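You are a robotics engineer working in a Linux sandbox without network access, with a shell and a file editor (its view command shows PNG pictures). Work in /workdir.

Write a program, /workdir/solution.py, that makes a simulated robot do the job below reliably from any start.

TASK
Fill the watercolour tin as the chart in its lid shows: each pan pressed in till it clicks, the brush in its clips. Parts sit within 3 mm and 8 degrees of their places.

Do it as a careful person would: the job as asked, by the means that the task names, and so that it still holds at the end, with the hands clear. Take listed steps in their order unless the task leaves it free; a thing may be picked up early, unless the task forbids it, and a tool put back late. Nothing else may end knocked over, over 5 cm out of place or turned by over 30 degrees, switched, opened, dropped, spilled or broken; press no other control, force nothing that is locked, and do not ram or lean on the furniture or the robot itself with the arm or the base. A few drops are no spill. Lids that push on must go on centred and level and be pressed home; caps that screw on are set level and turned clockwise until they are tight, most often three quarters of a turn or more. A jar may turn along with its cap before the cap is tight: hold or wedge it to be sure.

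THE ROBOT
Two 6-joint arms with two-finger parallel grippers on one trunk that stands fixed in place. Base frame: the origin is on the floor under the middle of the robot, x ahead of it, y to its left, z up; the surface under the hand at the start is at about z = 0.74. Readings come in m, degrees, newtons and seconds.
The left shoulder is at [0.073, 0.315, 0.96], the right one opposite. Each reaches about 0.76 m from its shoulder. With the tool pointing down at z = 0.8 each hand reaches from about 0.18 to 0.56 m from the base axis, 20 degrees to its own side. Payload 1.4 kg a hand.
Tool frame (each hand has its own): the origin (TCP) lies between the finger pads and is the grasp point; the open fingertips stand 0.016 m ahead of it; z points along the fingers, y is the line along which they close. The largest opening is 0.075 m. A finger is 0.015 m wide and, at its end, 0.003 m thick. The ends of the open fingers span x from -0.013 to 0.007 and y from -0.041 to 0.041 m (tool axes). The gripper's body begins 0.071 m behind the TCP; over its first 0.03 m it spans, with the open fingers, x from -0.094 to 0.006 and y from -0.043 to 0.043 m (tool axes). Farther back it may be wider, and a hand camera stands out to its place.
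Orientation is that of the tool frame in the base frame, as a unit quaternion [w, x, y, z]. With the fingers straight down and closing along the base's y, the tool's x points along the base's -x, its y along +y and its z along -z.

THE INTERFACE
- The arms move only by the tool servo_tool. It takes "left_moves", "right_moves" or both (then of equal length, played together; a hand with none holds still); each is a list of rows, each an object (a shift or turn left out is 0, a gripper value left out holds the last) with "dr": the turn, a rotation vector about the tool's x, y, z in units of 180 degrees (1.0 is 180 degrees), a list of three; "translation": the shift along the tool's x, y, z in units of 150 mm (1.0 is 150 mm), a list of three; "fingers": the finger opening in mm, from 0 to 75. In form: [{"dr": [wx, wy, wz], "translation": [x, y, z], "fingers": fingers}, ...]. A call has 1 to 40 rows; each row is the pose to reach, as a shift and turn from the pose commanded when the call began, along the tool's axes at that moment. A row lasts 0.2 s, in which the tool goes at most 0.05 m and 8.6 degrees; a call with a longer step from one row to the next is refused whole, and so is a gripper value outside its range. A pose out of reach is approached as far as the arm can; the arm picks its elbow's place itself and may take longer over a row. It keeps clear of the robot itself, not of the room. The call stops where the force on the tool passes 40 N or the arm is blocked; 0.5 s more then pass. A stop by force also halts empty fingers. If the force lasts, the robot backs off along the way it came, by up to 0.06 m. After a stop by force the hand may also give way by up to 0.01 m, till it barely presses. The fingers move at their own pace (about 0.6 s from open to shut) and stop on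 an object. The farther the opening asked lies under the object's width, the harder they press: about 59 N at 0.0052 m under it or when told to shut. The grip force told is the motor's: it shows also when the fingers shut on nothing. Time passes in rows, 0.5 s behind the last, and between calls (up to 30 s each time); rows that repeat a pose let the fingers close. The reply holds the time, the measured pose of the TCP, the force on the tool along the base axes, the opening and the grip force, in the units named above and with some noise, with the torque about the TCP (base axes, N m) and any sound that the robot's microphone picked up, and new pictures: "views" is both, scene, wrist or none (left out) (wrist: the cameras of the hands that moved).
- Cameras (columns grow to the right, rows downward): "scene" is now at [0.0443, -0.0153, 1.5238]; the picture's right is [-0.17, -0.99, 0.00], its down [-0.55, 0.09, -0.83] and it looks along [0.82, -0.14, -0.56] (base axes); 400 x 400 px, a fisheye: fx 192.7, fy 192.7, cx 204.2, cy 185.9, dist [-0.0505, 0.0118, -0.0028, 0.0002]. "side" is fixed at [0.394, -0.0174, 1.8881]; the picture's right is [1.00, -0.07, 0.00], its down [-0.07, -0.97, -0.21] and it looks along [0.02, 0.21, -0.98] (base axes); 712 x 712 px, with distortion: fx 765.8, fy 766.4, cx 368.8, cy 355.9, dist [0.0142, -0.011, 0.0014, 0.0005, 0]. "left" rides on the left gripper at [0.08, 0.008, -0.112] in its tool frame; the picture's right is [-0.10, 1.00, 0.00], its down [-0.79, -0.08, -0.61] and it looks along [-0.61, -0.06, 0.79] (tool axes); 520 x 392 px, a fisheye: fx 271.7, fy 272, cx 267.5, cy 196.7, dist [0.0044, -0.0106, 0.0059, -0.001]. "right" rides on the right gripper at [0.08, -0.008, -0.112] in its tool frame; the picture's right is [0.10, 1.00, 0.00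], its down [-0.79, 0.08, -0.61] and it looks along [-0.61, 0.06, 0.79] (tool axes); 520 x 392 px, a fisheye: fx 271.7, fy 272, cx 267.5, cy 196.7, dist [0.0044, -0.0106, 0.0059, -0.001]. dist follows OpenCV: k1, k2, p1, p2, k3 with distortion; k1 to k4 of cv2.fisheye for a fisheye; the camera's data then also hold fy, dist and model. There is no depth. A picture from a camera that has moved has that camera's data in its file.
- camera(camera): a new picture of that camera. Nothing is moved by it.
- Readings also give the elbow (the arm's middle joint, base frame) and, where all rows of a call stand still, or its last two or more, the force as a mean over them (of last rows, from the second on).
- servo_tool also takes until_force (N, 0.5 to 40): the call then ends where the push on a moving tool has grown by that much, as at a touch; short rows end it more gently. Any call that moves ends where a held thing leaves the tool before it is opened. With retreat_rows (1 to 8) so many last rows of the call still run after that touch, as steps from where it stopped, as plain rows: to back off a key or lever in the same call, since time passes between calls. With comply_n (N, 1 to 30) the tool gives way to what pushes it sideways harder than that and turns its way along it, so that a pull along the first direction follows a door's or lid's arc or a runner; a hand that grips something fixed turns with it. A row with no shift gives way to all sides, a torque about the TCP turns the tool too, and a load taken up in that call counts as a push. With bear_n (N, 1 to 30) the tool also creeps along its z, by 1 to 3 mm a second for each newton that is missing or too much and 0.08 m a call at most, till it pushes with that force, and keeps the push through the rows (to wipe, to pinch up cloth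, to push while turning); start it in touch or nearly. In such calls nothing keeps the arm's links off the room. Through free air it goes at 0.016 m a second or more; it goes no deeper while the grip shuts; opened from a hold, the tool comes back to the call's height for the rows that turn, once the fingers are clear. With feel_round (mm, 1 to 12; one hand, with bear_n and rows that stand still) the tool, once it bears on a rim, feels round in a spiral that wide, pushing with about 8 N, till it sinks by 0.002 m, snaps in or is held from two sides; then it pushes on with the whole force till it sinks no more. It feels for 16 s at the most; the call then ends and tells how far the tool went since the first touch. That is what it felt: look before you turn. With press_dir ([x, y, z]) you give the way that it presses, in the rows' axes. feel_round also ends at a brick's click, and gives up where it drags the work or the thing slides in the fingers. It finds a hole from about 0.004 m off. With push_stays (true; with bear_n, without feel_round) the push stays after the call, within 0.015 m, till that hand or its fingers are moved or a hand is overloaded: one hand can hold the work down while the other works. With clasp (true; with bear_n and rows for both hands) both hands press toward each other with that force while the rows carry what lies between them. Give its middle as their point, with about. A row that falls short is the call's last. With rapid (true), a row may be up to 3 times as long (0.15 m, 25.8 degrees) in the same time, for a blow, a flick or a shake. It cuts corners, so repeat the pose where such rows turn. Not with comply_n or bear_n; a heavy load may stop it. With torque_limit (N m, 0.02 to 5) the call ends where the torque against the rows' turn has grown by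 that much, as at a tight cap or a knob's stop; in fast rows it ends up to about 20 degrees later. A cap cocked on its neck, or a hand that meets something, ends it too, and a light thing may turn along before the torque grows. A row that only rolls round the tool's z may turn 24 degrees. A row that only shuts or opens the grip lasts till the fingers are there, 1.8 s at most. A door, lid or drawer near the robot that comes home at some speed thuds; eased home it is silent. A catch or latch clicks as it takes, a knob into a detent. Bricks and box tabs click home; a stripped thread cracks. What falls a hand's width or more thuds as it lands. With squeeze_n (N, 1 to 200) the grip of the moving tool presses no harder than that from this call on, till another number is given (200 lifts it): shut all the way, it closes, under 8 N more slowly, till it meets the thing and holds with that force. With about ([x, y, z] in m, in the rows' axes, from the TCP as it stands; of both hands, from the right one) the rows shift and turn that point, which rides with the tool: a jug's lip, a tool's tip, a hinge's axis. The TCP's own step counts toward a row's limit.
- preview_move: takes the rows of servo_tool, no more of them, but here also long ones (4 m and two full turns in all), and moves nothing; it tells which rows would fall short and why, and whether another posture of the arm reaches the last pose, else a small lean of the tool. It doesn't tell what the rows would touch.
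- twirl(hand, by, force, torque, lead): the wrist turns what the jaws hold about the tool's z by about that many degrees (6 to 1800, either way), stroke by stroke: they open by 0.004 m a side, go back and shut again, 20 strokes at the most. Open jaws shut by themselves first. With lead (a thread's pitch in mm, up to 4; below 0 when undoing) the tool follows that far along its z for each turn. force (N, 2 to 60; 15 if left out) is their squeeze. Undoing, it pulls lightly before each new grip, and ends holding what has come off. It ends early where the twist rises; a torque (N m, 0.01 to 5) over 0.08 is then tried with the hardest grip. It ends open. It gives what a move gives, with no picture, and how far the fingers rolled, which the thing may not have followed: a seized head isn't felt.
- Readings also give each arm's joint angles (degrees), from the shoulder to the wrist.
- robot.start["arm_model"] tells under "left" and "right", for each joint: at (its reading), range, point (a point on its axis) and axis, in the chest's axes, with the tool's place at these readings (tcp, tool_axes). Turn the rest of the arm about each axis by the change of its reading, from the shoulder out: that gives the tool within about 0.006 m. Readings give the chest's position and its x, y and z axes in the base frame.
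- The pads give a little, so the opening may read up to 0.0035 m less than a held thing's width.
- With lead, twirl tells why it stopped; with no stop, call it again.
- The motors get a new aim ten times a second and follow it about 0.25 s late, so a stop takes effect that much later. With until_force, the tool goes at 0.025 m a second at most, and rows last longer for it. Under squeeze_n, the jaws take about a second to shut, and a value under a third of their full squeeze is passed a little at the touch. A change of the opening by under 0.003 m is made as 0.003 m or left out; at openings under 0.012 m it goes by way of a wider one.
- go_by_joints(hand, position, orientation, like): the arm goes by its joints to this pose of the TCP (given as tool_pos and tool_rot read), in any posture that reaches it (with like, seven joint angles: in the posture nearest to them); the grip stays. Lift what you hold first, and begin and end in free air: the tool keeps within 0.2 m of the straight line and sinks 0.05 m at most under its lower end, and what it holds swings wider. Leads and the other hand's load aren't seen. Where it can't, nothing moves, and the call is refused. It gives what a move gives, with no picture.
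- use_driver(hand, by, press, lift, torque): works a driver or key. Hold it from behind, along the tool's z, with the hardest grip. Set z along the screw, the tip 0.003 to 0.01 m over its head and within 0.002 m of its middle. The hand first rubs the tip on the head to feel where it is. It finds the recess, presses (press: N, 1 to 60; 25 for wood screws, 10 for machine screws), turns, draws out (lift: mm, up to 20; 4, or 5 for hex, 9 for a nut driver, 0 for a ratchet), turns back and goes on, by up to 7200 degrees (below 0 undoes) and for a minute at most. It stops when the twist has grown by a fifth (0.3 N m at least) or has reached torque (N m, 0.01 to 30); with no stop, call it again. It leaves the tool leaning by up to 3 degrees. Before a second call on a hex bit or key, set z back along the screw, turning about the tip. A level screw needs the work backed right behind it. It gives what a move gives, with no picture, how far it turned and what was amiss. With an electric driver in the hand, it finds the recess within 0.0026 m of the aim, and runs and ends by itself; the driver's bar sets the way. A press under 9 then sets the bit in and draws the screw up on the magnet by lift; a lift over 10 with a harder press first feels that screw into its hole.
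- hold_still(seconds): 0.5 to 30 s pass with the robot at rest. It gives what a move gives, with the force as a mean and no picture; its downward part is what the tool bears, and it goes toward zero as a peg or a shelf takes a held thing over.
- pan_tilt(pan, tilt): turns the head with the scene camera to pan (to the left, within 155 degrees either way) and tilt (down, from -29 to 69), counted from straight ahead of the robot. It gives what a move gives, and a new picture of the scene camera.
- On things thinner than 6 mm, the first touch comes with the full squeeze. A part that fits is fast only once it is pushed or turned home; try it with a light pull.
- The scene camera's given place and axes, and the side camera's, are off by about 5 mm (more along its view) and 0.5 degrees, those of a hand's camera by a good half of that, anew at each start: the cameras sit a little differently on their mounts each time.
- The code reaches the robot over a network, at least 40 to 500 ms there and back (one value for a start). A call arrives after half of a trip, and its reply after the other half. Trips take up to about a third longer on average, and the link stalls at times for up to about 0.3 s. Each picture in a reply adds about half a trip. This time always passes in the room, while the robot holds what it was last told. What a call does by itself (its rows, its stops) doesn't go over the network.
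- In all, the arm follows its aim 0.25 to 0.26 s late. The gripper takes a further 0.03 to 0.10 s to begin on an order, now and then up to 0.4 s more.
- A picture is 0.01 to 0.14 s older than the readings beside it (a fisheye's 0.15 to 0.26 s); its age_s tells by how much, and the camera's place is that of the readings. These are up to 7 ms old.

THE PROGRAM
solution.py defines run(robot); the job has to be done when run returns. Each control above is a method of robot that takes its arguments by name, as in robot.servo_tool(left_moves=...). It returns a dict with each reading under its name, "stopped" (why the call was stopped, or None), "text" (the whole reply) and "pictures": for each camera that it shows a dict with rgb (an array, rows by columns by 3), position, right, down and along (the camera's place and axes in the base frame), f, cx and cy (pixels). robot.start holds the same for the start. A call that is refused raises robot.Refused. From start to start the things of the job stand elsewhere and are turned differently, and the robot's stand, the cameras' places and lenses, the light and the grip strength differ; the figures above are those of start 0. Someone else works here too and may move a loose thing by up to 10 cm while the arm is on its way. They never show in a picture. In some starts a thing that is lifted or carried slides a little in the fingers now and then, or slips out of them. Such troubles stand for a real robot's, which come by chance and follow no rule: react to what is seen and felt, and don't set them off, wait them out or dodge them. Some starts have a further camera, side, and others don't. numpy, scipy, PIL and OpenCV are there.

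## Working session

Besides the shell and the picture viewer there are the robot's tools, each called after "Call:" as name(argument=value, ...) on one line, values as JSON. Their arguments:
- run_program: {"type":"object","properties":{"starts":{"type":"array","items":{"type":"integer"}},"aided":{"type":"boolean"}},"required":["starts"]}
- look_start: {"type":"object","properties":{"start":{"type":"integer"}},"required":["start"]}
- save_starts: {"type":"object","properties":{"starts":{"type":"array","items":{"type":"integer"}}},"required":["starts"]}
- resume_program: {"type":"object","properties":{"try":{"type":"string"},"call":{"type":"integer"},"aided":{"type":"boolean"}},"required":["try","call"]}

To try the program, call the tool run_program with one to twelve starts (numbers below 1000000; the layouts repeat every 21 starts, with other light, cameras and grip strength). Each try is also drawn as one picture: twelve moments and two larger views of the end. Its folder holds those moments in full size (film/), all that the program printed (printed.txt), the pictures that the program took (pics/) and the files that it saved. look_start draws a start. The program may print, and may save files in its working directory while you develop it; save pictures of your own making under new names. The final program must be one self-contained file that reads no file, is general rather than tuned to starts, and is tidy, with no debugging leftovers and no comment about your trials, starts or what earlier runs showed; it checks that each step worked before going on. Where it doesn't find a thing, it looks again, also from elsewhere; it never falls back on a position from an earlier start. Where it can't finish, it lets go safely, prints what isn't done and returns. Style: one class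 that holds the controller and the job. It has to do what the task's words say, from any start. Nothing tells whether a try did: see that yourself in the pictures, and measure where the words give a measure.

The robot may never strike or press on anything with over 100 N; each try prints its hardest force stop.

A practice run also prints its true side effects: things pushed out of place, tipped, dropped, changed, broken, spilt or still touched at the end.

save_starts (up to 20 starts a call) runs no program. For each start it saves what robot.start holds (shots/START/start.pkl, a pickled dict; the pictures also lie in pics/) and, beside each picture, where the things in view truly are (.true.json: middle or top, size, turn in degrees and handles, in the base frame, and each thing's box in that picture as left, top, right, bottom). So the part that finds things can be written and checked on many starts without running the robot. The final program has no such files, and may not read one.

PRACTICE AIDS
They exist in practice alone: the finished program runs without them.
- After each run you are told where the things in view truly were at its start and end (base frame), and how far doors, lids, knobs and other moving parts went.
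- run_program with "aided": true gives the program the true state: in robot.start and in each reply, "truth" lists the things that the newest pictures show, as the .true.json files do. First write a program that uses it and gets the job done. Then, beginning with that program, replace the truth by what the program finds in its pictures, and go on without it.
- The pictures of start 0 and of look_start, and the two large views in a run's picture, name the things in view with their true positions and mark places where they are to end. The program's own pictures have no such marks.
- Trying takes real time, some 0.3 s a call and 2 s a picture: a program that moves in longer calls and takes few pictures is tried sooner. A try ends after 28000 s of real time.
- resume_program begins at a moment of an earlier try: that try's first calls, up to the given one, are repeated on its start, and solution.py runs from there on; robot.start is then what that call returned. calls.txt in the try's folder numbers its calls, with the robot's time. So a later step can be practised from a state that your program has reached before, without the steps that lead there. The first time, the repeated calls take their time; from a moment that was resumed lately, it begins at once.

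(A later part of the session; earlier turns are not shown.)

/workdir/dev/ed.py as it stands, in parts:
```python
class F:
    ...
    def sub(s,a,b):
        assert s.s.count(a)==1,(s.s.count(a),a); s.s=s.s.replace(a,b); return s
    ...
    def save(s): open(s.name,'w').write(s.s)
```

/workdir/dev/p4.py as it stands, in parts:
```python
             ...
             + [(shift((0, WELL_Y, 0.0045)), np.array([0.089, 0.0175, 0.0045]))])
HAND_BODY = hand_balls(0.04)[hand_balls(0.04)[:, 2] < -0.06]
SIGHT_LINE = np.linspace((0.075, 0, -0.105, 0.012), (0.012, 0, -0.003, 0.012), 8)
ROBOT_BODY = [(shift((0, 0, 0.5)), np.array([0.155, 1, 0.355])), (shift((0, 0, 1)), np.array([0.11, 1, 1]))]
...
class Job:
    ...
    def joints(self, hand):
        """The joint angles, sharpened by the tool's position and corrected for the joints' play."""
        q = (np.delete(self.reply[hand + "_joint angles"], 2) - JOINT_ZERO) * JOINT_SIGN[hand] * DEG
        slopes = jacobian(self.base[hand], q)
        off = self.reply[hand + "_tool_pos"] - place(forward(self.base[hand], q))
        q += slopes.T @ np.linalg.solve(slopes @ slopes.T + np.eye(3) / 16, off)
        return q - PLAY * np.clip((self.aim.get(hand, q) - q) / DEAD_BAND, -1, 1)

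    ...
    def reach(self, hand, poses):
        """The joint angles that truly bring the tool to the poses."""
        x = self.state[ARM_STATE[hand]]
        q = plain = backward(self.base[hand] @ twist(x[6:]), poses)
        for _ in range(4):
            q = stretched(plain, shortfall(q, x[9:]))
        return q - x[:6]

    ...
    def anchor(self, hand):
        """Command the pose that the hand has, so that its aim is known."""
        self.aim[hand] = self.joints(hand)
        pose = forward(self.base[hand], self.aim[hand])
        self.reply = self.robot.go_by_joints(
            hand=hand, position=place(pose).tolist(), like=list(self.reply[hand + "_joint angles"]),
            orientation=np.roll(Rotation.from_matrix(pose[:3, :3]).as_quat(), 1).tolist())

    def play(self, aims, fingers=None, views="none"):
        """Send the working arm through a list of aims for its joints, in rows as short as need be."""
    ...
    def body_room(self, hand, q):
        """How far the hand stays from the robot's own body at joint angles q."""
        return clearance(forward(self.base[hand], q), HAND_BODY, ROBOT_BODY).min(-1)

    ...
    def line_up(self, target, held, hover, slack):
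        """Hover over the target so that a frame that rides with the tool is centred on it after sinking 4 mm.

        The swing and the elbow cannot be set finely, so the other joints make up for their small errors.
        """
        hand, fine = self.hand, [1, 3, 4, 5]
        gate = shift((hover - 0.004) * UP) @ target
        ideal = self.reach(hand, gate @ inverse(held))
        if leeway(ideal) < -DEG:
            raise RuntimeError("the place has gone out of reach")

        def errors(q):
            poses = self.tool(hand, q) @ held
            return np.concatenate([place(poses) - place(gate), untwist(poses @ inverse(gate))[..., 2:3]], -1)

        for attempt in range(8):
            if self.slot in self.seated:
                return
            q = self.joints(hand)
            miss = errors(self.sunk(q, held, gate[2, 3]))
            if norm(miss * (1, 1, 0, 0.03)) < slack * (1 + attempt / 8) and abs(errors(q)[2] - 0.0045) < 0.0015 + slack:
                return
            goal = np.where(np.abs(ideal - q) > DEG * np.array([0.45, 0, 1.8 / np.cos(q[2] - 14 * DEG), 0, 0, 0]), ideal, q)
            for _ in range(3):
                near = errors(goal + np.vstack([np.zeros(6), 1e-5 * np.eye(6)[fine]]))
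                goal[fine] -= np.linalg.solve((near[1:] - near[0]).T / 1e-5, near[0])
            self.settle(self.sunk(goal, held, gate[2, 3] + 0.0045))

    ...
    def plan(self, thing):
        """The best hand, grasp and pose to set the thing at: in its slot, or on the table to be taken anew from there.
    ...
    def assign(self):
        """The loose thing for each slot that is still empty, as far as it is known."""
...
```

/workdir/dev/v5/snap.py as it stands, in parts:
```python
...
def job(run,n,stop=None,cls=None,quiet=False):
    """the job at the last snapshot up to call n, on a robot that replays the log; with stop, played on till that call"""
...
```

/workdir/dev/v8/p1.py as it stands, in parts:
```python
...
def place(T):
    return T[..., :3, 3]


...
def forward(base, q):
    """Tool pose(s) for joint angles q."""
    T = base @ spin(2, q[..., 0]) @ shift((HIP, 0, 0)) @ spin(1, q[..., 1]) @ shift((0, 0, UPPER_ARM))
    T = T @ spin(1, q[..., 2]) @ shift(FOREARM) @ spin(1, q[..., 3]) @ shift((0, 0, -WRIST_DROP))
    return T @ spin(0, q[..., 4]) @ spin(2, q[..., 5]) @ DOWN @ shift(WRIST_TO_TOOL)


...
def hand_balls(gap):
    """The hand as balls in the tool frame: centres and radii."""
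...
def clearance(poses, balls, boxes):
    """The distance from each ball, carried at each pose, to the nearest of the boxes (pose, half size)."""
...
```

```bash
cd /workdir/dev; python - <<'P'
from ed import F
f=F('p4.py')
f.sub('''HAND_BODY = hand_balls(0.04)[hand_balls(0.04)[:, 2] < -0.06]
''','''HAND = hand_balls(0.04)
HAND_BODY = HAND[HAND[:, 2] < -0.06]
''')
f.sub('clearance(forward(self.base[hand], q), HAND_BODY, ROBOT_BODY)','clearance(forward(self.base[hand], q), HAND, ROBOT_BODY)')
f.sub('''        self.aim[hand] = self.joints(hand)
        pose = forward(self.base[hand], self.aim[hand])
''','''        q = self.joints(hand)
        pose = forward(self.base[hand], q)
''')
f.sub('''as_quat(), 1).tolist())
''','''as_quat(), 1).tolist())
        self.aim[hand] = q
''')
f.save()
P
cat snap.py; grep -h "A step failed" /workdir/runs/04[0-4]*/dbg.txt | sed -e 's/^ *[0-9]* //' -e 's/[0-9.]\+/N/g' | cut -c1-130 | sort | uniq -c | sort -rn | head -20; grep -h go_by /workdir/runs/044_start301/calls.txt | head -5; sed -n 1,6p /workdir/runs/044_start301/calls.txt | cut -c1-200
```

```text
import pickle,zlib,io,os,numpy as np,rec,cv2
def dump(job,path):
    class P(pickle.Pickler):
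        def persistent_id(s,o):
            if isinstance(o,np.ndarray) and o.ndim>=2 and o.shape[0]>=392 and o.shape[1]>=400:
                if o.ndim==2: return ('free',o.shape,zlib.compress(np.packbits(o).tobytes(),1))
                return ('rgb',zlib.crc32(np.ascontiguousarray(o[::8,::8]).tobytes())) if o.shape[2]==3 else ('none',)
    os.makedirs(os.path.dirname(path),exist_ok=True)
    with open(path,'wb') as f: P(f).dump({k:v for k,v in job.__dict__.items() if k not in('robot','play')})
_C={}
def log(run):
    if run not in _C:
        _C.clear(); L=rec.load(run); idx={}
        for n,e in enumerate(L):
            for k,p in e[2]['pictures'].items(): idx[zlib.crc32(np.ascontiguousarray(cv2.imdecode(p['png'],1)[::8,::8]).tobytes())]=p['png']
        _C[run]=L,idx
    return _C[run]
def load(run,n):
    L,idx=log(run); ns=sorted(int(f[:-4]) for f in os.listdir(run+'/st')); n=max(k for k in ns if k<=n); got={}
    class U(pickle.Unpickler):
        def persistent_load(s,p):
            if p[0]=='free': return np.unpackbits(np.frombuffer(zlib.decompress(p[2]),np.uint8))[:p[1][0]*p[1][1]].reshape(p[1])
            if p[0]=='rgb':
                if p[1] not in got: got[p[1]]=cv2.imdecode(idx[p[1]],1) if p[1] in idx else None
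                return got[p[1]]
    return n,U(open(run+'/st/%d.pkl'%n,'rb')).load()
class Stop(BaseException): pass
class Replay:
    class Refused(Exception): pass
    def __init__(s,run,n=0,stop=10**9):
        s.L=log(run)[0]; s.n=n; s.stop=stop; s.start=rec.unpack(s.L[0][2]); s.hook=None
    def __getattr__(s,name):
        def call(**kw):
            if s.n>=s.stop or s.n+1>=len(s.L) or s.L[s.n+1][0]!=name: raise Stop
            s.n+=1; r=s.L[s.n][2]
            if 'refused' in r: raise s.Refused(r['refused'])
            return rec.unpack(r)
        return call
def job(run,n,stop=None,cls=None,quiet=False):
    """the job at the last snapshot up to call n, on a robot that replays the log; with stop, played on till that call"""
    import dbg,p4,sys
    run='/workdir/runs/'+run; dbg.LOG=open('/dev/null','w') if quiet else sys.stdout; dbg.SNAP=None
    n,st=load(run,n); j=(cls or dbg.Dbg)(Replay(run,n,stop or 10**9)); j.__dict__.update(st); p4.print=j.say
    for t in j.pans+[j.brush]:
        if t and not hasattr(t,'tries'): t.tries=0; t.flat=False; t.precise=True
    if stop:
        try:
            while j.attempt(j.advance): pass
        except Stop: pass
    return j
if __name__=='__main__':
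    import dbg,p4,sys
    for run in sys.argv[1:]:
        run='/workdir/runs/'+run; dbg.LOG=open('/dev/null','w'); dbg.SNAP=run+'/st'; j=dbg.Dbg(Replay(run)); p4.print=j.say
        try: j.run()
        except Stop: print('stopped')
        print(run,j.robot.n,len(j.robot.L))
    164 A step failed: the arm fell short of its pose
     15 A step failed: the thing is not where it was
      7 A step failed: the fingers do not hold the thing
      3 A step failed: the thing is not where it was, or has another colour
      3 A step failed: stopped in row N (left hand): the held thing left the tool; the commanded pose is now the measured one
      2 A step failed: the place has gone out of reach
      2 A step failed: stopped in row N (right hand): the held thing left the tool; the commanded pose is now the measured one
      1 A step failed: the tin has moved
      1 A step failed: the thing lies otherwise than it seemed
      1 A step failed: stopped in row N (right hand): the force on the tool passed its limit at N N (the readings are from after the stop)
      1 A step failed: stopped in row N (left hand): the force on the tool passed its limit at N N (the readings are from after the stop);
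1 1.1 s go_by_joints
7 12.3 s go_by_joints
14 26.2 s go_by_joints
32 82.3 s go_by_joints
54 149.4 s go_by_joints
1 1.1 s go_by_joints
2 3.9 s servo_tool
3 4.9 s servo_tool
4 7.0 s servo_tool
5 8.0 s servo_tool
6 11.3 s servo_tool
```

```bash
cd /workdir/dev; export OPENBLAS_NUM_THREADS=1; python - <<'P'
import snap,time
from p4 import *
for run,ns in (('044_start306',(100,200,300)),('044_start310',(100,200,300))):
  for n in ns:
    j=snap.job(run,n,quiet=False)
    j.misses=[]
    th=j.assign()
    for slot in list(th)[:3]:
        j.slot=slot; j.load=None; t=time.time()
        try: p=j.plan(th[slot]); print('   room %.3f %.3f'%(j.body_room(p.hand,j.reach(p.hand,p.pose@p.grasp)),j.body_room(p.hand,j.reach(p.hand,th[slot].pose@p.grasp))),place(p.pose),'%.1fs'%(time.time()-t))
        except RuntimeError as e: print(e)
P
cp wrapper.py ../solution.py
```

```text
 89   plan right stop 5.6 pitch -21 w 30 up 1.00 [ 53.  33.  34. -61. -20.  64.]
   room 0.043 0.258 [ 0.3 -0.2  0.7] 3.6s
 89   plan right final 1.5 pitch 5 w 30 up 1.00 [ 32.  46.  -1. -48.  -5. -62.]
   room 0.139 0.241 [ 0.4 -0.1  0.8] 0.1s
 89   plan right final 1.6 pitch 5 w 30 up 1.00 [ 25.  53. -15. -42.  -5. -55.]
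   room 0.196 0.137 [ 0.5 -0.1  0.8] 0.1s
200   plan right final 1.3 pitch 5 w 30 up 1.00 [ 26.  53. -15. -42.  -5. -55.]
   room 0.195 0.139 [ 0.5 -0.1  0.8] 0.1s
200   plan right final 2.7 pitch 15 w 30 up 1.00 [ 34.  43.   3. -55. -14. -63.]
   room 0.138 0.030 [ 0.4 -0.1  0.8] 0.1s
200   plan left final 8.3 pitch 30 w 30 up 1.00 [-46.  55. -16. -65.   8.  13.]
   room 0.145 0.216 [ 0.4 -0.1  0.8] 2.3s
300   plan left final 2.6 pitch 15 w 30 up 1.00 [-45.  65. -39. -38.   3.  13.]
   room 0.149 0.038 [ 0.4 -0.1  0.8] 0.1s
300   plan right stop 6.4 pitch -0 w 30 up 1.00 [ 37.  29.  32. -63.  -1.  21.]
   room 0.073 0.185 [ 0.3 -0.2  0.7] 2.8s
300   plan left stop 5.7 pitch 7 w 30 up 1.00 [-56.  38.  15. -56.  -5. -36.]
   room 0.063 0.106 [ 0.3 -0.   0.7] 2.5s
 98   plan left stop 7.1 pitch -28 w 19 up 1.00 [-59.  45.  16. -48.  24. -60.]
   room 0.044 0.192 [0.3 0.1 0.7] 3.4s
 98   plan right stop 12.5 pitch 22 w 19 up 0.94 [ 48.  36.  19. -77.  -8. -16.]
   room 0.055 0.276 [ 0.3 -0.   0.8] 3.1s
 98   plan left stop 10.1 pitch 7 w 30 up 1.00 [-42.  30.  29. -65.  -6. -49.]
   room 0.105 0.340 [0.3 0.1 0.7] 2.8s
107   plan left stop 7.1 pitch -28 w 19 up 1.00 [-59.  45.  16. -48.  24. -60.]
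   room 0.044 0.192 [0.3 0.1 0.7] 3.8s
107   plan right stop 12.5 pitch 22 w 19 up 0.94 [ 48.  36.  19. -77.  -8. -16.]
   room 0.055 0.276 [ 0.3 -0.   0.8] 2.5s
107   plan left stop 10.1 pitch 7 w 30 up 1.00 [-42.  30.  29. -65.  -6. -49.]
   room 0.105 0.340 [0.3 0.1 0.7] 2.7s
107   plan left stop 7.1 pitch -28 w 19 up 1.00 [-59.  45.  16. -48.  24. -60.]
   room 0.044 0.192 [0.3 0.1 0.7] 3.2s
107   plan right stop 12.5 pitch 22 w 19 up 0.94 [ 48.  36.  19. -77.  -8. -16.]
   room 0.055 0.276 [ 0.3 -0.   0.8] 3.2s
107   plan left stop 10.1 pitch 7 w 30 up 1.00 [-42.  30.  29. -65.  -6. -49.]
   room 0.105 0.340 [0.3 0.1 0.7] 3.5s
```

Call:
run_program(starts=[301,305,306,310,311,312,313,314,315,316,317,318], aided=true)

```text
start 301: the program ran to its end; ended at 1460 s after 558 calls; force stops 0; side effects: none; picture: runs/046_start301/film.png
truly, at the start (base frame, m): watercolour tin middle [0.52, 0.076, 0.746], turned 11.0 degrees; travel brush middle [0.476, -0.17, 0.762], turned -90.0 degrees; gamboge pan middle [0.448, 0.31, 0.746], turned -173.0 degrees; cadmium pan middle [0.522, -0.23, 0.754], turned 43.0 degrees; crimson pan middle [0.52, 0.335, 0.746], turned 89.0 degrees; mauve pan middle [0.622, -0.222, 0.751], turned -122.0 degrees; cobalt pan middle [0.558, 0.256, 0.754], turned -159.0 degrees; viridian pan middle [0.611, 0.255, 0.754], turned 132.0 degrees; umber pan middle [0.544, -0.096, 0.754], turned 47.0 degrees; lampblack pan middle [0.522, 0.202, 0.754], turned -108.0 degrees; watercolour tin lid middle [0.507, 0.146, 0.795], turned to 112.0 degrees (shut 0.0, open 112.0); pan board middle [0.538, 0.25, 0.744], turned -90.0 degrees; turquoise pan middle [0.575, 0.2, 0.754], turned -90.0 degrees; brush board middle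 [0.538, -0.17, 0.751], turned -90.0 degrees; rose pan middle [0.568, -0.151, 0.754], turned -90.0 degrees
truly, at the end (base frame, m): watercolour tin middle [0.517, 0.081, 0.746], turned 11.0 degrees; travel brush middle [0.52, 0.051, 0.752], turned 12.0 degrees; gamboge pan middle [0.44, 0.073, 0.751], turned -169.0 degrees; cadmium pan middle [0.461, 0.078, 0.751], turned 12.0 degrees; crimson pan middle [0.483, 0.082, 0.751], turned 12.0 degrees; mauve pan middle [0.505, 0.086, 0.751], turned 12.0 degrees; cobalt pan middle [0.526, 0.091, 0.751], turned -168.0 degrees; viridian pan middle [0.548, 0.095, 0.751], turned -169.0 degrees; umber pan middle [0.569, 0.099, 0.751], turned 11.0 degrees; lampblack pan middle [0.591, 0.104, 0.751], turned -169.0 degrees; pan board middle [0.538, 0.25, 0.744], turned -90.0 degrees; watercolour tin lid middle [0.503, 0.15, 0.795], turned to 112.0 degrees (shut 0.0, open 112.0)
truly, parts that move: watercolour tin lid turns from 0 (shut) to 112 (open) degrees: 112 at the start, 112 to 112 on the way, 112 at the end; paper table etching paper drawer slides from 0 (shut) to 381 (open) mm: 0 at the start, 0 to 0 on the way, 0 at the end
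seated [0, 1, 2, 3, 4, 5, 6, 7, 8] tries [1 1 1 2 1 2 2 2 1]

start 305: the program ran to its end; ended at 1649 s after 677 calls; force stops 0; side effects: none; picture: runs/046_start305/film.png
truly, at the start (base frame, m): watercolour tin middle [0.477, 0.053, 0.746], turned -13.0 degrees; travel brush middle [0.426, -0.17, 0.762], turned -90.0 degrees; gamboge pan middle [0.553, 0.334, 0.751], turned 8.0 degrees; cadmium pan middle [0.474, -0.253, 0.751], turned -55.0 degrees; crimson pan middle [0.549, 0.263, 0.754], turned -81.0 degrees; mauve pan middle [0.508, -0.106, 0.754], turned -104.0 degrees; cobalt pan middle [0.475, 0.218, 0.754], turned 69.0 degrees; viridian pan middle [0.509, 0.334, 0.751], turned -66.0 degrees; umber pan middle [0.566, -0.231, 0.753], turned -70.0 degrees; lampblack pan middle [0.462, 0.313, 0.754], turned -70.0 degrees; brush board middle [0.488, -0.17, 0.751], turned -90.0 degrees; rose pan middle [0.518, -0.151, 0.754], turned -90.0 degrees; pan board middle [0.488, 0.25, 0.744], turned -90.0 degrees
truly, at the end (base frame, m): watercolour tin middle [0.476, 0.053, 0.746], turned -13.0 degrees; travel brush middle [0.469, 0.023, 0.752], turned -12.0 degrees; gamboge pan middle [0.402, 0.077, 0.751], turned -12.0 degrees; cadmium pan middle [0.424, 0.073, 0.751], turned 168.0 degrees; crimson pan middle [0.445, 0.068, 0.751], turned 168.0 degrees; mauve pan middle [0.467, 0.063, 0.751], turned 167.0 degrees; cobalt pan middle [0.488, 0.058, 0.751], turned -13.0 degrees; viridian pan middle [0.51, 0.053, 0.751], turned 167.0 degrees; umber pan middle [0.531, 0.049, 0.751], turned -13.0 degrees; lampblack pan middle [0.553, 0.044, 0.751], turned -12.0 degrees; pan board middle [0.488, 0.25, 0.744], turned -90.0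 degrees; turquoise pan middle [0.525, 0.2, 0.754], turned -90.0 degrees
truly, parts that move: watercolour tin lid turns from 0 (shut) to 112 (open) degrees: 112 at the start, 111.9 to 112 on the way, 112 at the end; paper table etching paper drawer slides from 0 (shut) to 381 (open) mm: 0 at the start, 0 to 0 on the way, 0 at the end
seated [0, 1, 2, 3, 4, 5, 6, 7, 8] tries [2 3 1 1 4 2 3 4 1]

start 306: the program ran to its end; ended at 1267 s after 524 calls; force stops 0; side effects: none; picture: runs/046_start306/film.png
truly, at the start (base frame, m): watercolour tin middle [0.41, -0.072, 0.746], turned -28.0 degrees; travel brush middle [0.378, -0.288, 0.762], turned -81.0 degrees; gamboge pan middle [0.389, 0.144, 0.754], turned 18.0 degrees; cadmium pan middle [0.459, -0.216, 0.754], turned -80.0 degrees; crimson pan middle [0.448, 0.225, 0.754], turned -57.0 degrees; mauve pan middle [0.49, -0.316, 0.754], turned -131.0 degrees; cobalt pan middle [0.386, 0.079, 0.754], turned -78.0 degrees; viridian pan middle [0.521, 0.23, 0.746], turned 26.0 degrees; umber pan middle [0.416, -0.253, 0.754], turned 9.0 degrees; lampblack pan middle [0.357, 0.235, 0.75], turned -70.0 degrees; watercolour tin lid middle [0.443, -0.01, 0.795], turned to 112.0 degrees (shut 0.0, open 112.0); rose pan middle [0.466, -0.254, 0.754], turned -80.0 degrees; brush board middle [0.439, -0.278, 0.751], turned -80.0 degrees; turquoise pan middle [0.474, 0.105, 0.754], turned -89.0 degrees; pan board middle [0.436, 0.155, 0.744], turned -89.0 degrees
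truly, at the end (base frame, m): watercolour tin middle [0.408, -0.072, 0.746], turned -28.0 degrees; travel brush middle [0.393, -0.098, 0.752], turned -28.0 degrees; gamboge pan middle [0.344, -0.028, 0.751], turned -28.0 degrees; cadmium pan middle [0.364, -0.039, 0.751], turned 151.0 degrees; crimson pan middle [0.383, -0.049, 0.751], turned -28.0 degrees; mauve pan middle [0.402, -0.06, 0.751], turned 152.0 degrees; cobalt pan middle [0.422, -0.07, 0.751], turned 151.0 degrees; viridian pan middle [0.441, -0.08, 0.751], turned -29.0 degrees; umber pan middle [0.46, -0.091, 0.751], turned -28.0 degrees; lampblack pan middle [0.48, -0.101, 0.751], turned -28.0 degrees; brush board middle [0.439, -0.278, 0.751], turned -80.0 degrees; rose pan middle [0.465, -0.254, 0.754], turned -80.0 degrees; pan board middle [0.434, 0.154, 0.744], turned -88.0 degrees
truly, parts that move: watercolour tin lid turns from 0 (shut) to 112 (open) degrees: 112 at the start, 112 to 112 on the way, 112 at the end
seated [0, 1, 2, 3, 4, 5, 6, 7, 8] tries [1 1 1 2 1 4 1 2 1]

start 310: the program ran to its end; ended at 1704 s after 705 calls; force stops 0; side effects: none; picture: runs/046_start310/film.png
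truly, at the start (base frame, m): watercolour tin middle [0.512, 0.134, 0.746], turned 16.0 degrees; travel brush middle [0.426, -0.12, 0.762], turned -90.0 degrees; gamboge pan middle [0.43, 0.356, 0.754], turned 170.0 degrees; cadmium pan middle [0.57, -0.034, 0.75], turned -80.0 degrees; crimson pan middle [0.583, 0.373, 0.749], turned -3.0 degrees; mauve pan middle [0.504, -0.042, 0.753], turned -48.0 degrees; cobalt pan middle [0.449, 0.264, 0.754], turned 52.0 degrees; viridian pan middle [0.525, 0.35, 0.754], turned -90.0 degrees; umber pan middle [0.568, -0.148, 0.752], turned -81.0 degrees; lampblack pan middle [0.474, 0.373, 0.754], turned -67.0 degrees; brush board middle [0.488, -0.12, 0.751], turned -90.0 degrees; rose pan middle [0.518, -0.101, 0.754], turned -90.0 degrees; pan board middle [0.488, 0.3, 0.744], turned -90.0 degrees
truly, at the end (base frame, m): watercolour tin middle [0.511, 0.135, 0.746], turned 16.0 degrees; travel brush middle [0.517, 0.106, 0.752], turned 16.0 degrees; gamboge pan middle [0.434, 0.122, 0.751], turned -164.0 degrees; cadmium pan middle [0.456, 0.128, 0.751], turned 16.0 degrees; crimson pan middle [0.477, 0.134, 0.751], turned 16.0 degrees; mauve pan middle [0.498, 0.14, 0.751], turned 16.0 degrees; cobalt pan middle [0.519, 0.146, 0.751], turned 16.0 degrees; viridian pan middle [0.54, 0.152, 0.751], turned 16.0 degrees; umber pan middle [0.561, 0.158, 0.751], turned 16.0 degrees; lampblack pan middle [0.582, 0.164, 0.751], turned 16.0 degrees; pan board middle [0.488, 0.3, 0.744], turned -90.0 degrees; watercolour tin lid middle [0.491, 0.203, 0.795], turned to 112.0 degrees (shut 0.0, open 112.0); turquoise pan middle [0.525, 0.25, 0.754], turned -90.0 degrees
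truly, parts that move: watercolour tin lid turns from 0 (shut) to 112 (open) degrees: 112 at the start, 112 to 112 on the way, 112 at the end; paper table etching paper drawer slides from 0 (shut) to 381 (open) mm: 0 at the start, 0 to 0 on the way, 0 at the end
seated [0, 1, 2, 3, 4, 5, 6, 7, 8] tries [3 2 5 3 1 1 2 6 1]

start 311: the program ran to its end; ended at 1336 s after 545 calls; force stops 0; side effects: none; picture: runs/046_start311/film.png
truly, at the start (base frame, m): watercolour tin middle [0.422, -0.008, 0.746], turned 28.0 degrees; travel brush middle [0.426, -0.22, 0.762], turned -90.0 degrees; gamboge pan middle [0.547, 0.256, 0.754], turned 130.0 degrees; cadmium pan middle [0.518, -0.163, 0.754], turned -90.0 degrees; crimson pan middle [0.553, 0.208, 0.754], turned 60.0 degrees; mauve pan middle [0.482, -0.285, 0.754], turned 93.0 degrees; cobalt pan middle [0.408, 0.116, 0.75], turned -153.0 degrees; viridian pan middle [0.468, 0.146, 0.754], turned -129.0 degrees; umber pan middle [0.518, -0.239, 0.754], turned -90.0 degrees; lampblack pan middle [0.424, 0.247, 0.754], turned -62.0 degrees; brush board middle [0.488, -0.22, 0.751], turned -90.0 degrees; rose pan middle [0.518, -0.201, 0.754], turned -90.0 degrees
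truly, at the end (base frame, m): watercolour tin middle [0.419, -0.005, 0.746], turned 28.0 degrees; travel brush middle [0.432, -0.033, 0.752], turned 28.0 degrees; gamboge pan middle [0.348, -0.035, 0.751], turned -151.0 degrees; cadmium pan middle [0.367, -0.024, 0.751], turned -152.0 degrees; crimson pan middle [0.387, -0.014, 0.751], turned -152.0 degrees; mauve pan middle [0.406, -0.003, 0.751], turned -152.0 degrees; cobalt pan middle [0.425, 0.007, 0.751], turned 28.0 degrees; viridian pan middle [0.445, 0.017, 0.751], turned 28.0 degrees; umber pan middle [0.464, 0.028, 0.751], turned -152.0 degrees; lampblack pan middle [0.484, 0.038, 0.751], turned 28.0 degrees; brush board middle [0.489, -0.22, 0.751], turned -90.0 degrees; pan board middle [0.488, 0.2, 0.744], turned -90.0 degrees; rose pan middle [0.519, -0.201, 0.754], turned -90.0 degrees
truly, parts that move: watercolour tin lid turns from 0 (shut) to 112 (open) degrees: 112 at the start, 111.8 to 112 on the way, 112 at the end
seated [0, 1, 2, 3, 4, 5, 6, 7, 8] tries [1 1 1 1 2 1 4 1 1]

start 312: the program ran to its end; ended at 2301 s after 855 calls; force stops 0; side effects: none; picture: runs/046_start312/film.png
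truly, at the start (base frame, m): watercolour tin middle [0.476, -0.028, 0.746], turned 168.0 degrees; travel brush middle [0.476, -0.22, 0.762], turned -90.0 degrees; gamboge pan middle [0.471, 0.196, 0.754], turned 58.0 degrees; cadmium pan middle [0.518, -0.292, 0.754], turned -141.0 degrees; crimson pan middle [0.575, 0.2, 0.754], turned -90.0 degrees; mauve pan middle [0.524, -0.223, 0.754], turned 148.0 degrees; cobalt pan middle [0.479, 0.256, 0.754], turned -100.0 degrees; viridian pan middle [0.622, 0.122, 0.75], turned -60.0 degrees; umber pan middle [0.618, -0.261, 0.752], turned 63.0 degrees; lampblack pan middle [0.595, 0.27, 0.754], turned 98.0 degrees; brush board middle [0.538, -0.22, 0.751], turned -90.0 degrees; watercolour tin lid middle [0.462, -0.097, 0.795], turned to 112.0 degrees (shut 0.0, open 112.0)
truly, at the end (base frame, m): watercolour tin middle [0.475, -0.028, 0.746], turned 168.0 degrees; travel brush middle [0.48, 0.002, 0.752], turned 168.0 degrees; gamboge pan middle [0.549, -0.052, 0.751], turned 168.0 degrees; cadmium pan middle [0.527, -0.047, 0.751], turned 168.0 degrees; crimson pan middle [0.505, -0.043, 0.751], turned -11.0 degrees; mauve pan middle [0.484, -0.038, 0.751], turned 168.0 degrees; cobalt pan middle [0.462, -0.033, 0.751], turned 168.0 degrees; viridian pan middle [0.441, -0.029, 0.751], turned -12.0 degrees; umber pan middle [0.419, -0.024, 0.751], turned 168.0 degrees; lampblack pan middle [0.398, -0.02, 0.751], turned -12.0 degrees; brush board middle [0.539, -0.22, 0.751], turned -90.0 degrees
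truly, parts that move: watercolour tin lid turns from 0 (shut) to 112 (open) degrees: 112 at the start, 111.9 to 112 on the way, 112 at the end; paper table etching paper drawer slides from 0 (shut) to 381 (open) mm: 0 at the start, 0 to 0 on the way, 0 at the end
seated [0, 1, 2, 3, 4, 5, 6, 7, 8] tries [2 2 2 5 1 6 2 4 1]

start 313: the program ran to its end; ended at 1223 s after 463 calls; force stops 0; side effects: none; picture: runs/046_start313/film.png
truly, at the start (base frame, m): watercolour tin middle [0.472, -0.022, 0.746], turned -149.0 degrees; travel brush middle [0.476, -0.22, 0.762], turned -90.0 degrees; gamboge pan middle [0.532, 0.139, 0.754], turned 11.0 degrees; cadmium pan middle [0.625, -0.217, 0.751], turned 105.0 degrees; crimson pan middle [0.57, 0.21, 0.754], turned -132.0 degrees; mauve pan middle [0.606, -0.308, 0.746], turned -96.0 degrees; cobalt pan middle [0.466, 0.117, 0.751], turned 120.0 degrees; viridian pan middle [0.465, 0.264, 0.754], turned 7.0 degrees; umber pan middle [0.512, -0.151, 0.754], turned -180.0 degrees; lampblack pan middle [0.569, 0.287, 0.746], turned 91.0 degrees; pan board middle [0.538, 0.2, 0.744], turned -90.0 degrees; turquoise pan middle [0.575, 0.15, 0.754], turned -90.0 degrees; watercolour tin lid middle [0.508, -0.083, 0.795], turned to 112.0 degrees (shut 0.0, open 112.0); brush board middle [0.538, -0.22, 0.751], turned -90.0 degrees; rose pan middle [0.568, -0.201, 0.754], turned -90.0 degrees
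truly, at the end (base frame, m): watercolour tin middle [0.472, -0.021, 0.746], turned -149.0 degrees; travel brush middle [0.456, 0.004, 0.752], turned -149.0 degrees; gamboge pan middle [0.542, 0.012, 0.751], turned 30.0 degrees; cadmium pan middle [0.523, 0.0, 0.751], turned 31.0 degrees; crimson pan middle [0.505, -0.011, 0.751], turned -148.0 degrees; mauve pan middle [0.486, -0.022, 0.751], turned 31.0 degrees; cobalt pan middle [0.467, -0.034, 0.751], turned -149.0 degrees; viridian pan middle [0.448, -0.045, 0.751], turned -148.0 degrees; umber pan middle [0.429, -0.057, 0.751], turned 31.0 degrees; lampblack pan middle [0.41, -0.068, 0.751], turned -148.0 degrees; brush board middle [0.54, -0.218, 0.751], turned -89.0 degrees
truly, parts that move: watercolour tin lid turns from 0 (shut) to 112 (open) degrees: 112 at the start, 111.7 to 112 on the way, 112 at the end
seated [0, 1, 2, 3, 4, 5, 6, 7, 8] tries [1 3 2 2 2 1 1 1 1]

start 314: the program ran to its end; ended at 1300 s after 483 calls; force stops 0; side effects: none; picture: runs/046_start314/film.png
truly, at the start (base frame, m): watercolour tin middle [0.49, -0.064, 0.746], turned -124.0 degrees; travel brush middle [0.477, -0.269, 0.762], turned -90.0 degrees; gamboge pan middle [0.616, 0.168, 0.753], turned -61.0 degrees; cadmium pan middle [0.624, -0.289, 0.75], turned -17.0 degrees; crimson pan middle [0.552, 0.173, 0.754], turned 140.0 degrees; mauve pan middle [0.544, -0.291, 0.754], turned 130.0 degrees; cobalt pan middle [0.526, 0.091, 0.754], turned -64.0 degrees; viridian pan middle [0.604, 0.221, 0.754], turned -13.0 degrees; umber pan middle [0.522, -0.343, 0.754], turned -174.0 degrees; lampblack pan middle [0.465, 0.089, 0.754], turned 89.0 degrees; brush board middle [0.539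, -0.269, 0.751], turned -89.0 degrees; rose pan middle [0.569, -0.249, 0.754], turned -89.0 degrees
truly, at the end (base frame, m): watercolour tin middle [0.49, -0.066, 0.746], turned -123.0 degrees; travel brush middle [0.465, -0.048, 0.752], turned -123.0 degrees; gamboge pan middle [0.539, -0.006, 0.751], turned -124.0 degrees; cadmium pan middle [0.527, -0.025, 0.751], turned 57.0 degrees; crimson pan middle [0.515, -0.043, 0.751], turned -124.0 degrees; mauve pan middle [0.503, -0.061, 0.751], turned -124.0 degrees; cobalt pan middle [0.491, -0.08, 0.751], turned -124.0 degrees; viridian pan middle [0.479, -0.098, 0.751], turned 56.0 degrees; umber pan middle [0.466, -0.116, 0.751], turned -123.0 degrees; lampblack pan middle [0.454, -0.135, 0.751], turned 57.0 degrees; brush board middle [0.539, -0.269, 0.751], turned -89.0 degrees
truly, parts that move: watercolour tin lid turns from 0 (shut) to 112 (open) degrees: 112 at the start, 112 to 112 on the way, 112 at the end; paper table etching paper drawer slides from 0 (shut) to 381 (open) mm: 0 at the start, 0 to 0 on the way, 0 at the end
seated [0, 1, 2, 3, 4, 5, 6, 7, 8] tries [2 2 2 1 2 2 1 1 1]

start 315: the program ran to its end; ended at 1762 s after 647 calls; force stops 0; side effects: none; picture: runs/046_start315/film.png
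truly, at the start (base frame, m): watercolour tin middle [0.527, 0.088, 0.746], turned -85.0 degrees; travel brush middle [0.476, -0.12, 0.762], turned -90.0 degrees; gamboge pan middle [0.467, 0.23, 0.754], turned -91.0 degrees; cadmium pan middle [0.622, -0.039, 0.746], turned 25.0 degrees; crimson pan middle [0.606, 0.304, 0.754], turned 168.0 degrees; mauve pan middle [0.61, -0.154, 0.754], turned -4.0 degrees; cobalt pan middle [0.453, 0.346, 0.751], turned 128.0 degrees; viridian pan middle [0.546, 0.358, 0.754], turned 85.0 degrees; umber pan middle [0.517, -0.163, 0.754], turned 36.0 degrees; lampblack pan middle [0.525, 0.258, 0.754], turned -85.0 degrees; pan board middle [0.538, 0.3, 0.744], turned -90.0 degrees; turquoise pan middle [0.575, 0.25, 0.754], turned -90.0 degrees; watercolour tin lid middle [0.597, 0.094, 0.795], turned to 112.0 degrees (shut 0.0, open 112.0); brush board middle [0.538, -0.12, 0.751], turned -90.0 degrees; rose pan middle [0.568, -0.101, 0.754], turned -90.0 degrees
truly, at the end (base frame, m): watercolour tin middle [0.524, 0.09, 0.746], turned -86.0 degrees; travel brush middle [0.494, 0.088, 0.752], turned -86.0 degrees; gamboge pan middle [0.527, 0.167, 0.751], turned -86.0 degrees; cadmium pan middle [0.529, 0.145, 0.751], turned -85.0 degrees; crimson pan middle [0.53, 0.123, 0.751], turned 94.0 degrees; mauve pan middle [0.532, 0.101, 0.751], turned 94.0 degrees; cobalt pan middle [0.533, 0.079, 0.751], turned -86.0 degrees; viridian pan middle [0.535, 0.057, 0.751], turned -86.0 degrees; umber pan middle [0.536, 0.035, 0.751], turned -85.0 degrees; lampblack pan middle [0.538, 0.013, 0.751], turned -86.0 degrees; pan board middle [0.538, 0.3, 0.744], turned -90.0 degrees
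truly, parts that move: watercolour tin lid turns from 0 (shut) to 112 (open) degrees: 112 at the start, 112 to 112 on the way, 112 at the end
seated [0, 1, 2, 3, 4, 5, 6, 7, 8] tries [1 3 1 2 2 3 2 1 2]

start 316: the program ran to its end; ended at 1278 s after 543 calls; force stops 0; side effects: none; picture: runs/046_start316/film.png
truly, at the start (base frame, m): watercolour tin middle [0.519, -0.097, 0.746], turned 23.0 degrees; travel brush middle [0.476, -0.27, 0.762], turned -90.0 degrees; gamboge pan middle [0.503, 0.223, 0.754], turned 170.0 degrees; cadmium pan middle [0.524, -0.328, 0.754], turned 145.0 degrees; crimson pan middle [0.485, 0.064, 0.751], turned -137.0 degrees; mauve pan middle [0.582, -0.302, 0.754], turned -59.0 degrees; cobalt pan middle [0.482, 0.13, 0.754], turned -88.0 degrees; viridian pan middle [0.575, 0.218, 0.754], turned 1.0 degrees; umber pan middle [0.533, -0.208, 0.754], turned -104.0 degrees; lampblack pan middle [0.456, 0.234, 0.75], turned -133.0 degrees; brush board middle [0.538, -0.27, 0.751], turned -90.0 degrees; rose pan middle [0.568, -0.251, 0.754], turned -90.0 degrees
truly, at the end (base frame, m): watercolour tin middle [0.518, -0.095, 0.746], turned 23.0 degrees; travel brush middle [0.529, -0.124, 0.752], turned 23.0 degrees; gamboge pan middle [0.444, -0.119, 0.751], turned -157.0 degrees; cadmium pan middle [0.464, -0.11, 0.751], turned -157.0 degrees; crimson pan middle [0.484, -0.101, 0.751], turned 23.0 degrees; mauve pan middle [0.505, -0.092, 0.751], turned 23.0 degrees; cobalt pan middle [0.525, -0.084, 0.751], turned 23.0 degrees; viridian pan middle [0.545, -0.075, 0.751], turned -157.0 degrees; umber pan middle [0.565, -0.066, 0.751], turned -157.0 degrees; lampblack pan middle [0.585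, -0.058, 0.751], turned -157.0 degrees; brush board middle [0.538, -0.27, 0.751], turned -90.0 degrees; rose pan middle [0.568, -0.251, 0.754], turned -90.0 degrees
truly, parts that move: watercolour tin lid turns from 0 (shut) to 112 (open) degrees: 112 at the start, 111.9 to 112 on the way, 112 at the end
seated [0, 1, 2, 3, 4, 5, 6, 7, 8] tries [2 2 2 1 2 2 1 2 1]

start 317: the program ran to its end; ended at 1590 s after 610 calls; force stops 0; side effects: none; picture: runs/046_start317/film.png
truly, at the start (base frame, m): watercolour tin middle [0.456, 0.006, 0.746], turned 164.0 degrees; travel brush middle [0.426, -0.17, 0.762], turned -90.0 degrees; gamboge pan middle [0.51, 0.221, 0.754], turned 79.0 degrees; cadmium pan middle [0.483, -0.102, 0.754], turned 81.0 degrees; crimson pan middle [0.387, 0.171, 0.75], turned 96.0 degrees; mauve pan middle [0.455, -0.249, 0.753], turned -9.0 degrees; cobalt pan middle [0.559, 0.314, 0.752], turned 24.0 degrees; viridian pan middle [0.42, 0.313, 0.754], turned 167.0 degrees; umber pan middle [0.518, -0.189, 0.754], turned -90.0 degrees; lampblack pan middle [0.468, 0.297, 0.754], turned -90.0 degrees; pan board middle [0.481, 0.241, 0.744], turned -95.0 degrees; turquoise pan middle [0.513, 0.188, 0.754], turned -95.0 degrees; watercolour tin lid middle [0.437, -0.062, 0.795], turned to 112.0 degrees (shut 0.0, open 112.0); brush board middle [0.488, -0.17, 0.751], turned -90.0 degrees; rose pan middle [0.518, -0.151, 0.754], turned -90.0 degrees
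truly, at the end (base frame, m): watercolour tin middle [0.455, 0.003, 0.746], turned 165.0 degrees; travel brush middle [0.463, 0.032, 0.752], turned 165.0 degrees; gamboge pan middle [0.527, -0.025, 0.751], turned 165.0 degrees; cadmium pan middle [0.506, -0.019, 0.751], turned 165.0 degrees; crimson pan middle [0.484, -0.013, 0.751], turned -15.0 degrees; mauve pan middle [0.463, -0.008, 0.751], turned 165.0 degrees; cobalt pan middle [0.442, -0.002, 0.751], turned 165.0 degrees; viridian pan middle [0.421, 0.004, 0.751], turned 165.0 degrees; umber pan middle [0.399, 0.009, 0.751], turned -15.0 degrees; lampblack pan middle [0.378, 0.015, 0.751], turned -16.0 degrees; pan board middle [0.481, 0.241, 0.744], turned -95.0 degrees; turquoise pan middle [0.513, 0.188, 0.754], turned -95.0 degrees; brush board middle [0.488, -0.17, 0.751], turned -90.0 degrees
truly, parts that move: watercolour tin lid turns from 0 (shut) to 112 (open) degrees: 112 at the start, 107.1 to 112 on the way, 110.8 at the end; paper table etching paper drawer slides from 0 (shut) to 381 (open) mm: 0 at the start, 0 to 0 on the way, 0 at the end
seated [0, 1, 2, 3, 4, 5, 6, 7, 8] tries [2 2 2 2 2 1 1 4 1]

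start 318: the program ran to its end; ended at 1439 s after 586 calls; force stops 0; side effects: none; picture: runs/046_start318/film.png
truly, at the start (base frame, m): watercolour tin middle [0.513, 0.095, 0.746], turned 101.0 degrees; travel brush middle [0.426, -0.12, 0.762], turned -90.0 degrees; gamboge pan middle [0.468, 0.303, 0.754], turned 145.0 degrees; cadmium pan middle [0.533, -0.047, 0.754], turned 87.0 degrees; crimson pan middle [0.516, 0.333, 0.754], turned 127.0 degrees; mauve pan middle [0.474, -0.151, 0.754], turned 79.0 degrees; cobalt pan middle [0.419, 0.235, 0.754], turned -14.0 degrees; viridian pan middle [0.494, 0.386, 0.751], turned 162.0 degrees; umber pan middle [0.574, -0.123, 0.749], turned -177.0 degrees; lampblack pan middle [0.564, 0.361, 0.752], turned -39.0 degrees; brush board middle [0.488, -0.12, 0.751], turned -90.0 degrees; rose pan middle [0.518, -0.101, 0.754], turned -90.0 degrees; pan board middle [0.486, 0.301, 0.744], turned -86.0 degrees
truly, at the end (base frame, m): watercolour tin middle [0.487, 0.082, 0.746], turned 103.0 degrees; travel brush middle [0.503, 0.087, 0.749], turned 101.0 degrees; gamboge pan middle [0.496, 0.005, 0.751], turned 103.0 degrees; cadmium pan middle [0.491, 0.026, 0.751], turned 102.0 degrees; crimson pan middle [0.486, 0.048, 0.751], turned 103.0 degrees; mauve pan middle [0.482, 0.069, 0.751], turned 103.0 degrees; cobalt pan middle [0.477, 0.09, 0.751], turned -77.0 degrees; viridian pan middle [0.472, 0.112, 0.751], turned 103.0 degrees; umber pan middle [0.467, 0.133, 0.751], turned -78.0 degrees; lampblack pan middle [0.462, 0.155, 0.751], turned -78.0 degrees; pan board middle [0.486, 0.301, 0.744], turned -86.0 degrees; turquoise pan middle [0.526, 0.253, 0.754], turned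 -86.0 degrees
truly, parts that move: watercolour tin lid turns from 0 (shut) to 112 (open) degrees: 112 at the start, 111.7 to 112 on the way, 112 at the end; paper table etching paper drawer slides from 0 (shut) to 381 (open) mm: 0 at the start, 0 to 0 on the way, 0 at the end
seated [0, 1, 2, 3, 4, 5, 6, 7] tries [ 1  1  1  2  1  2  2  2 16]
```

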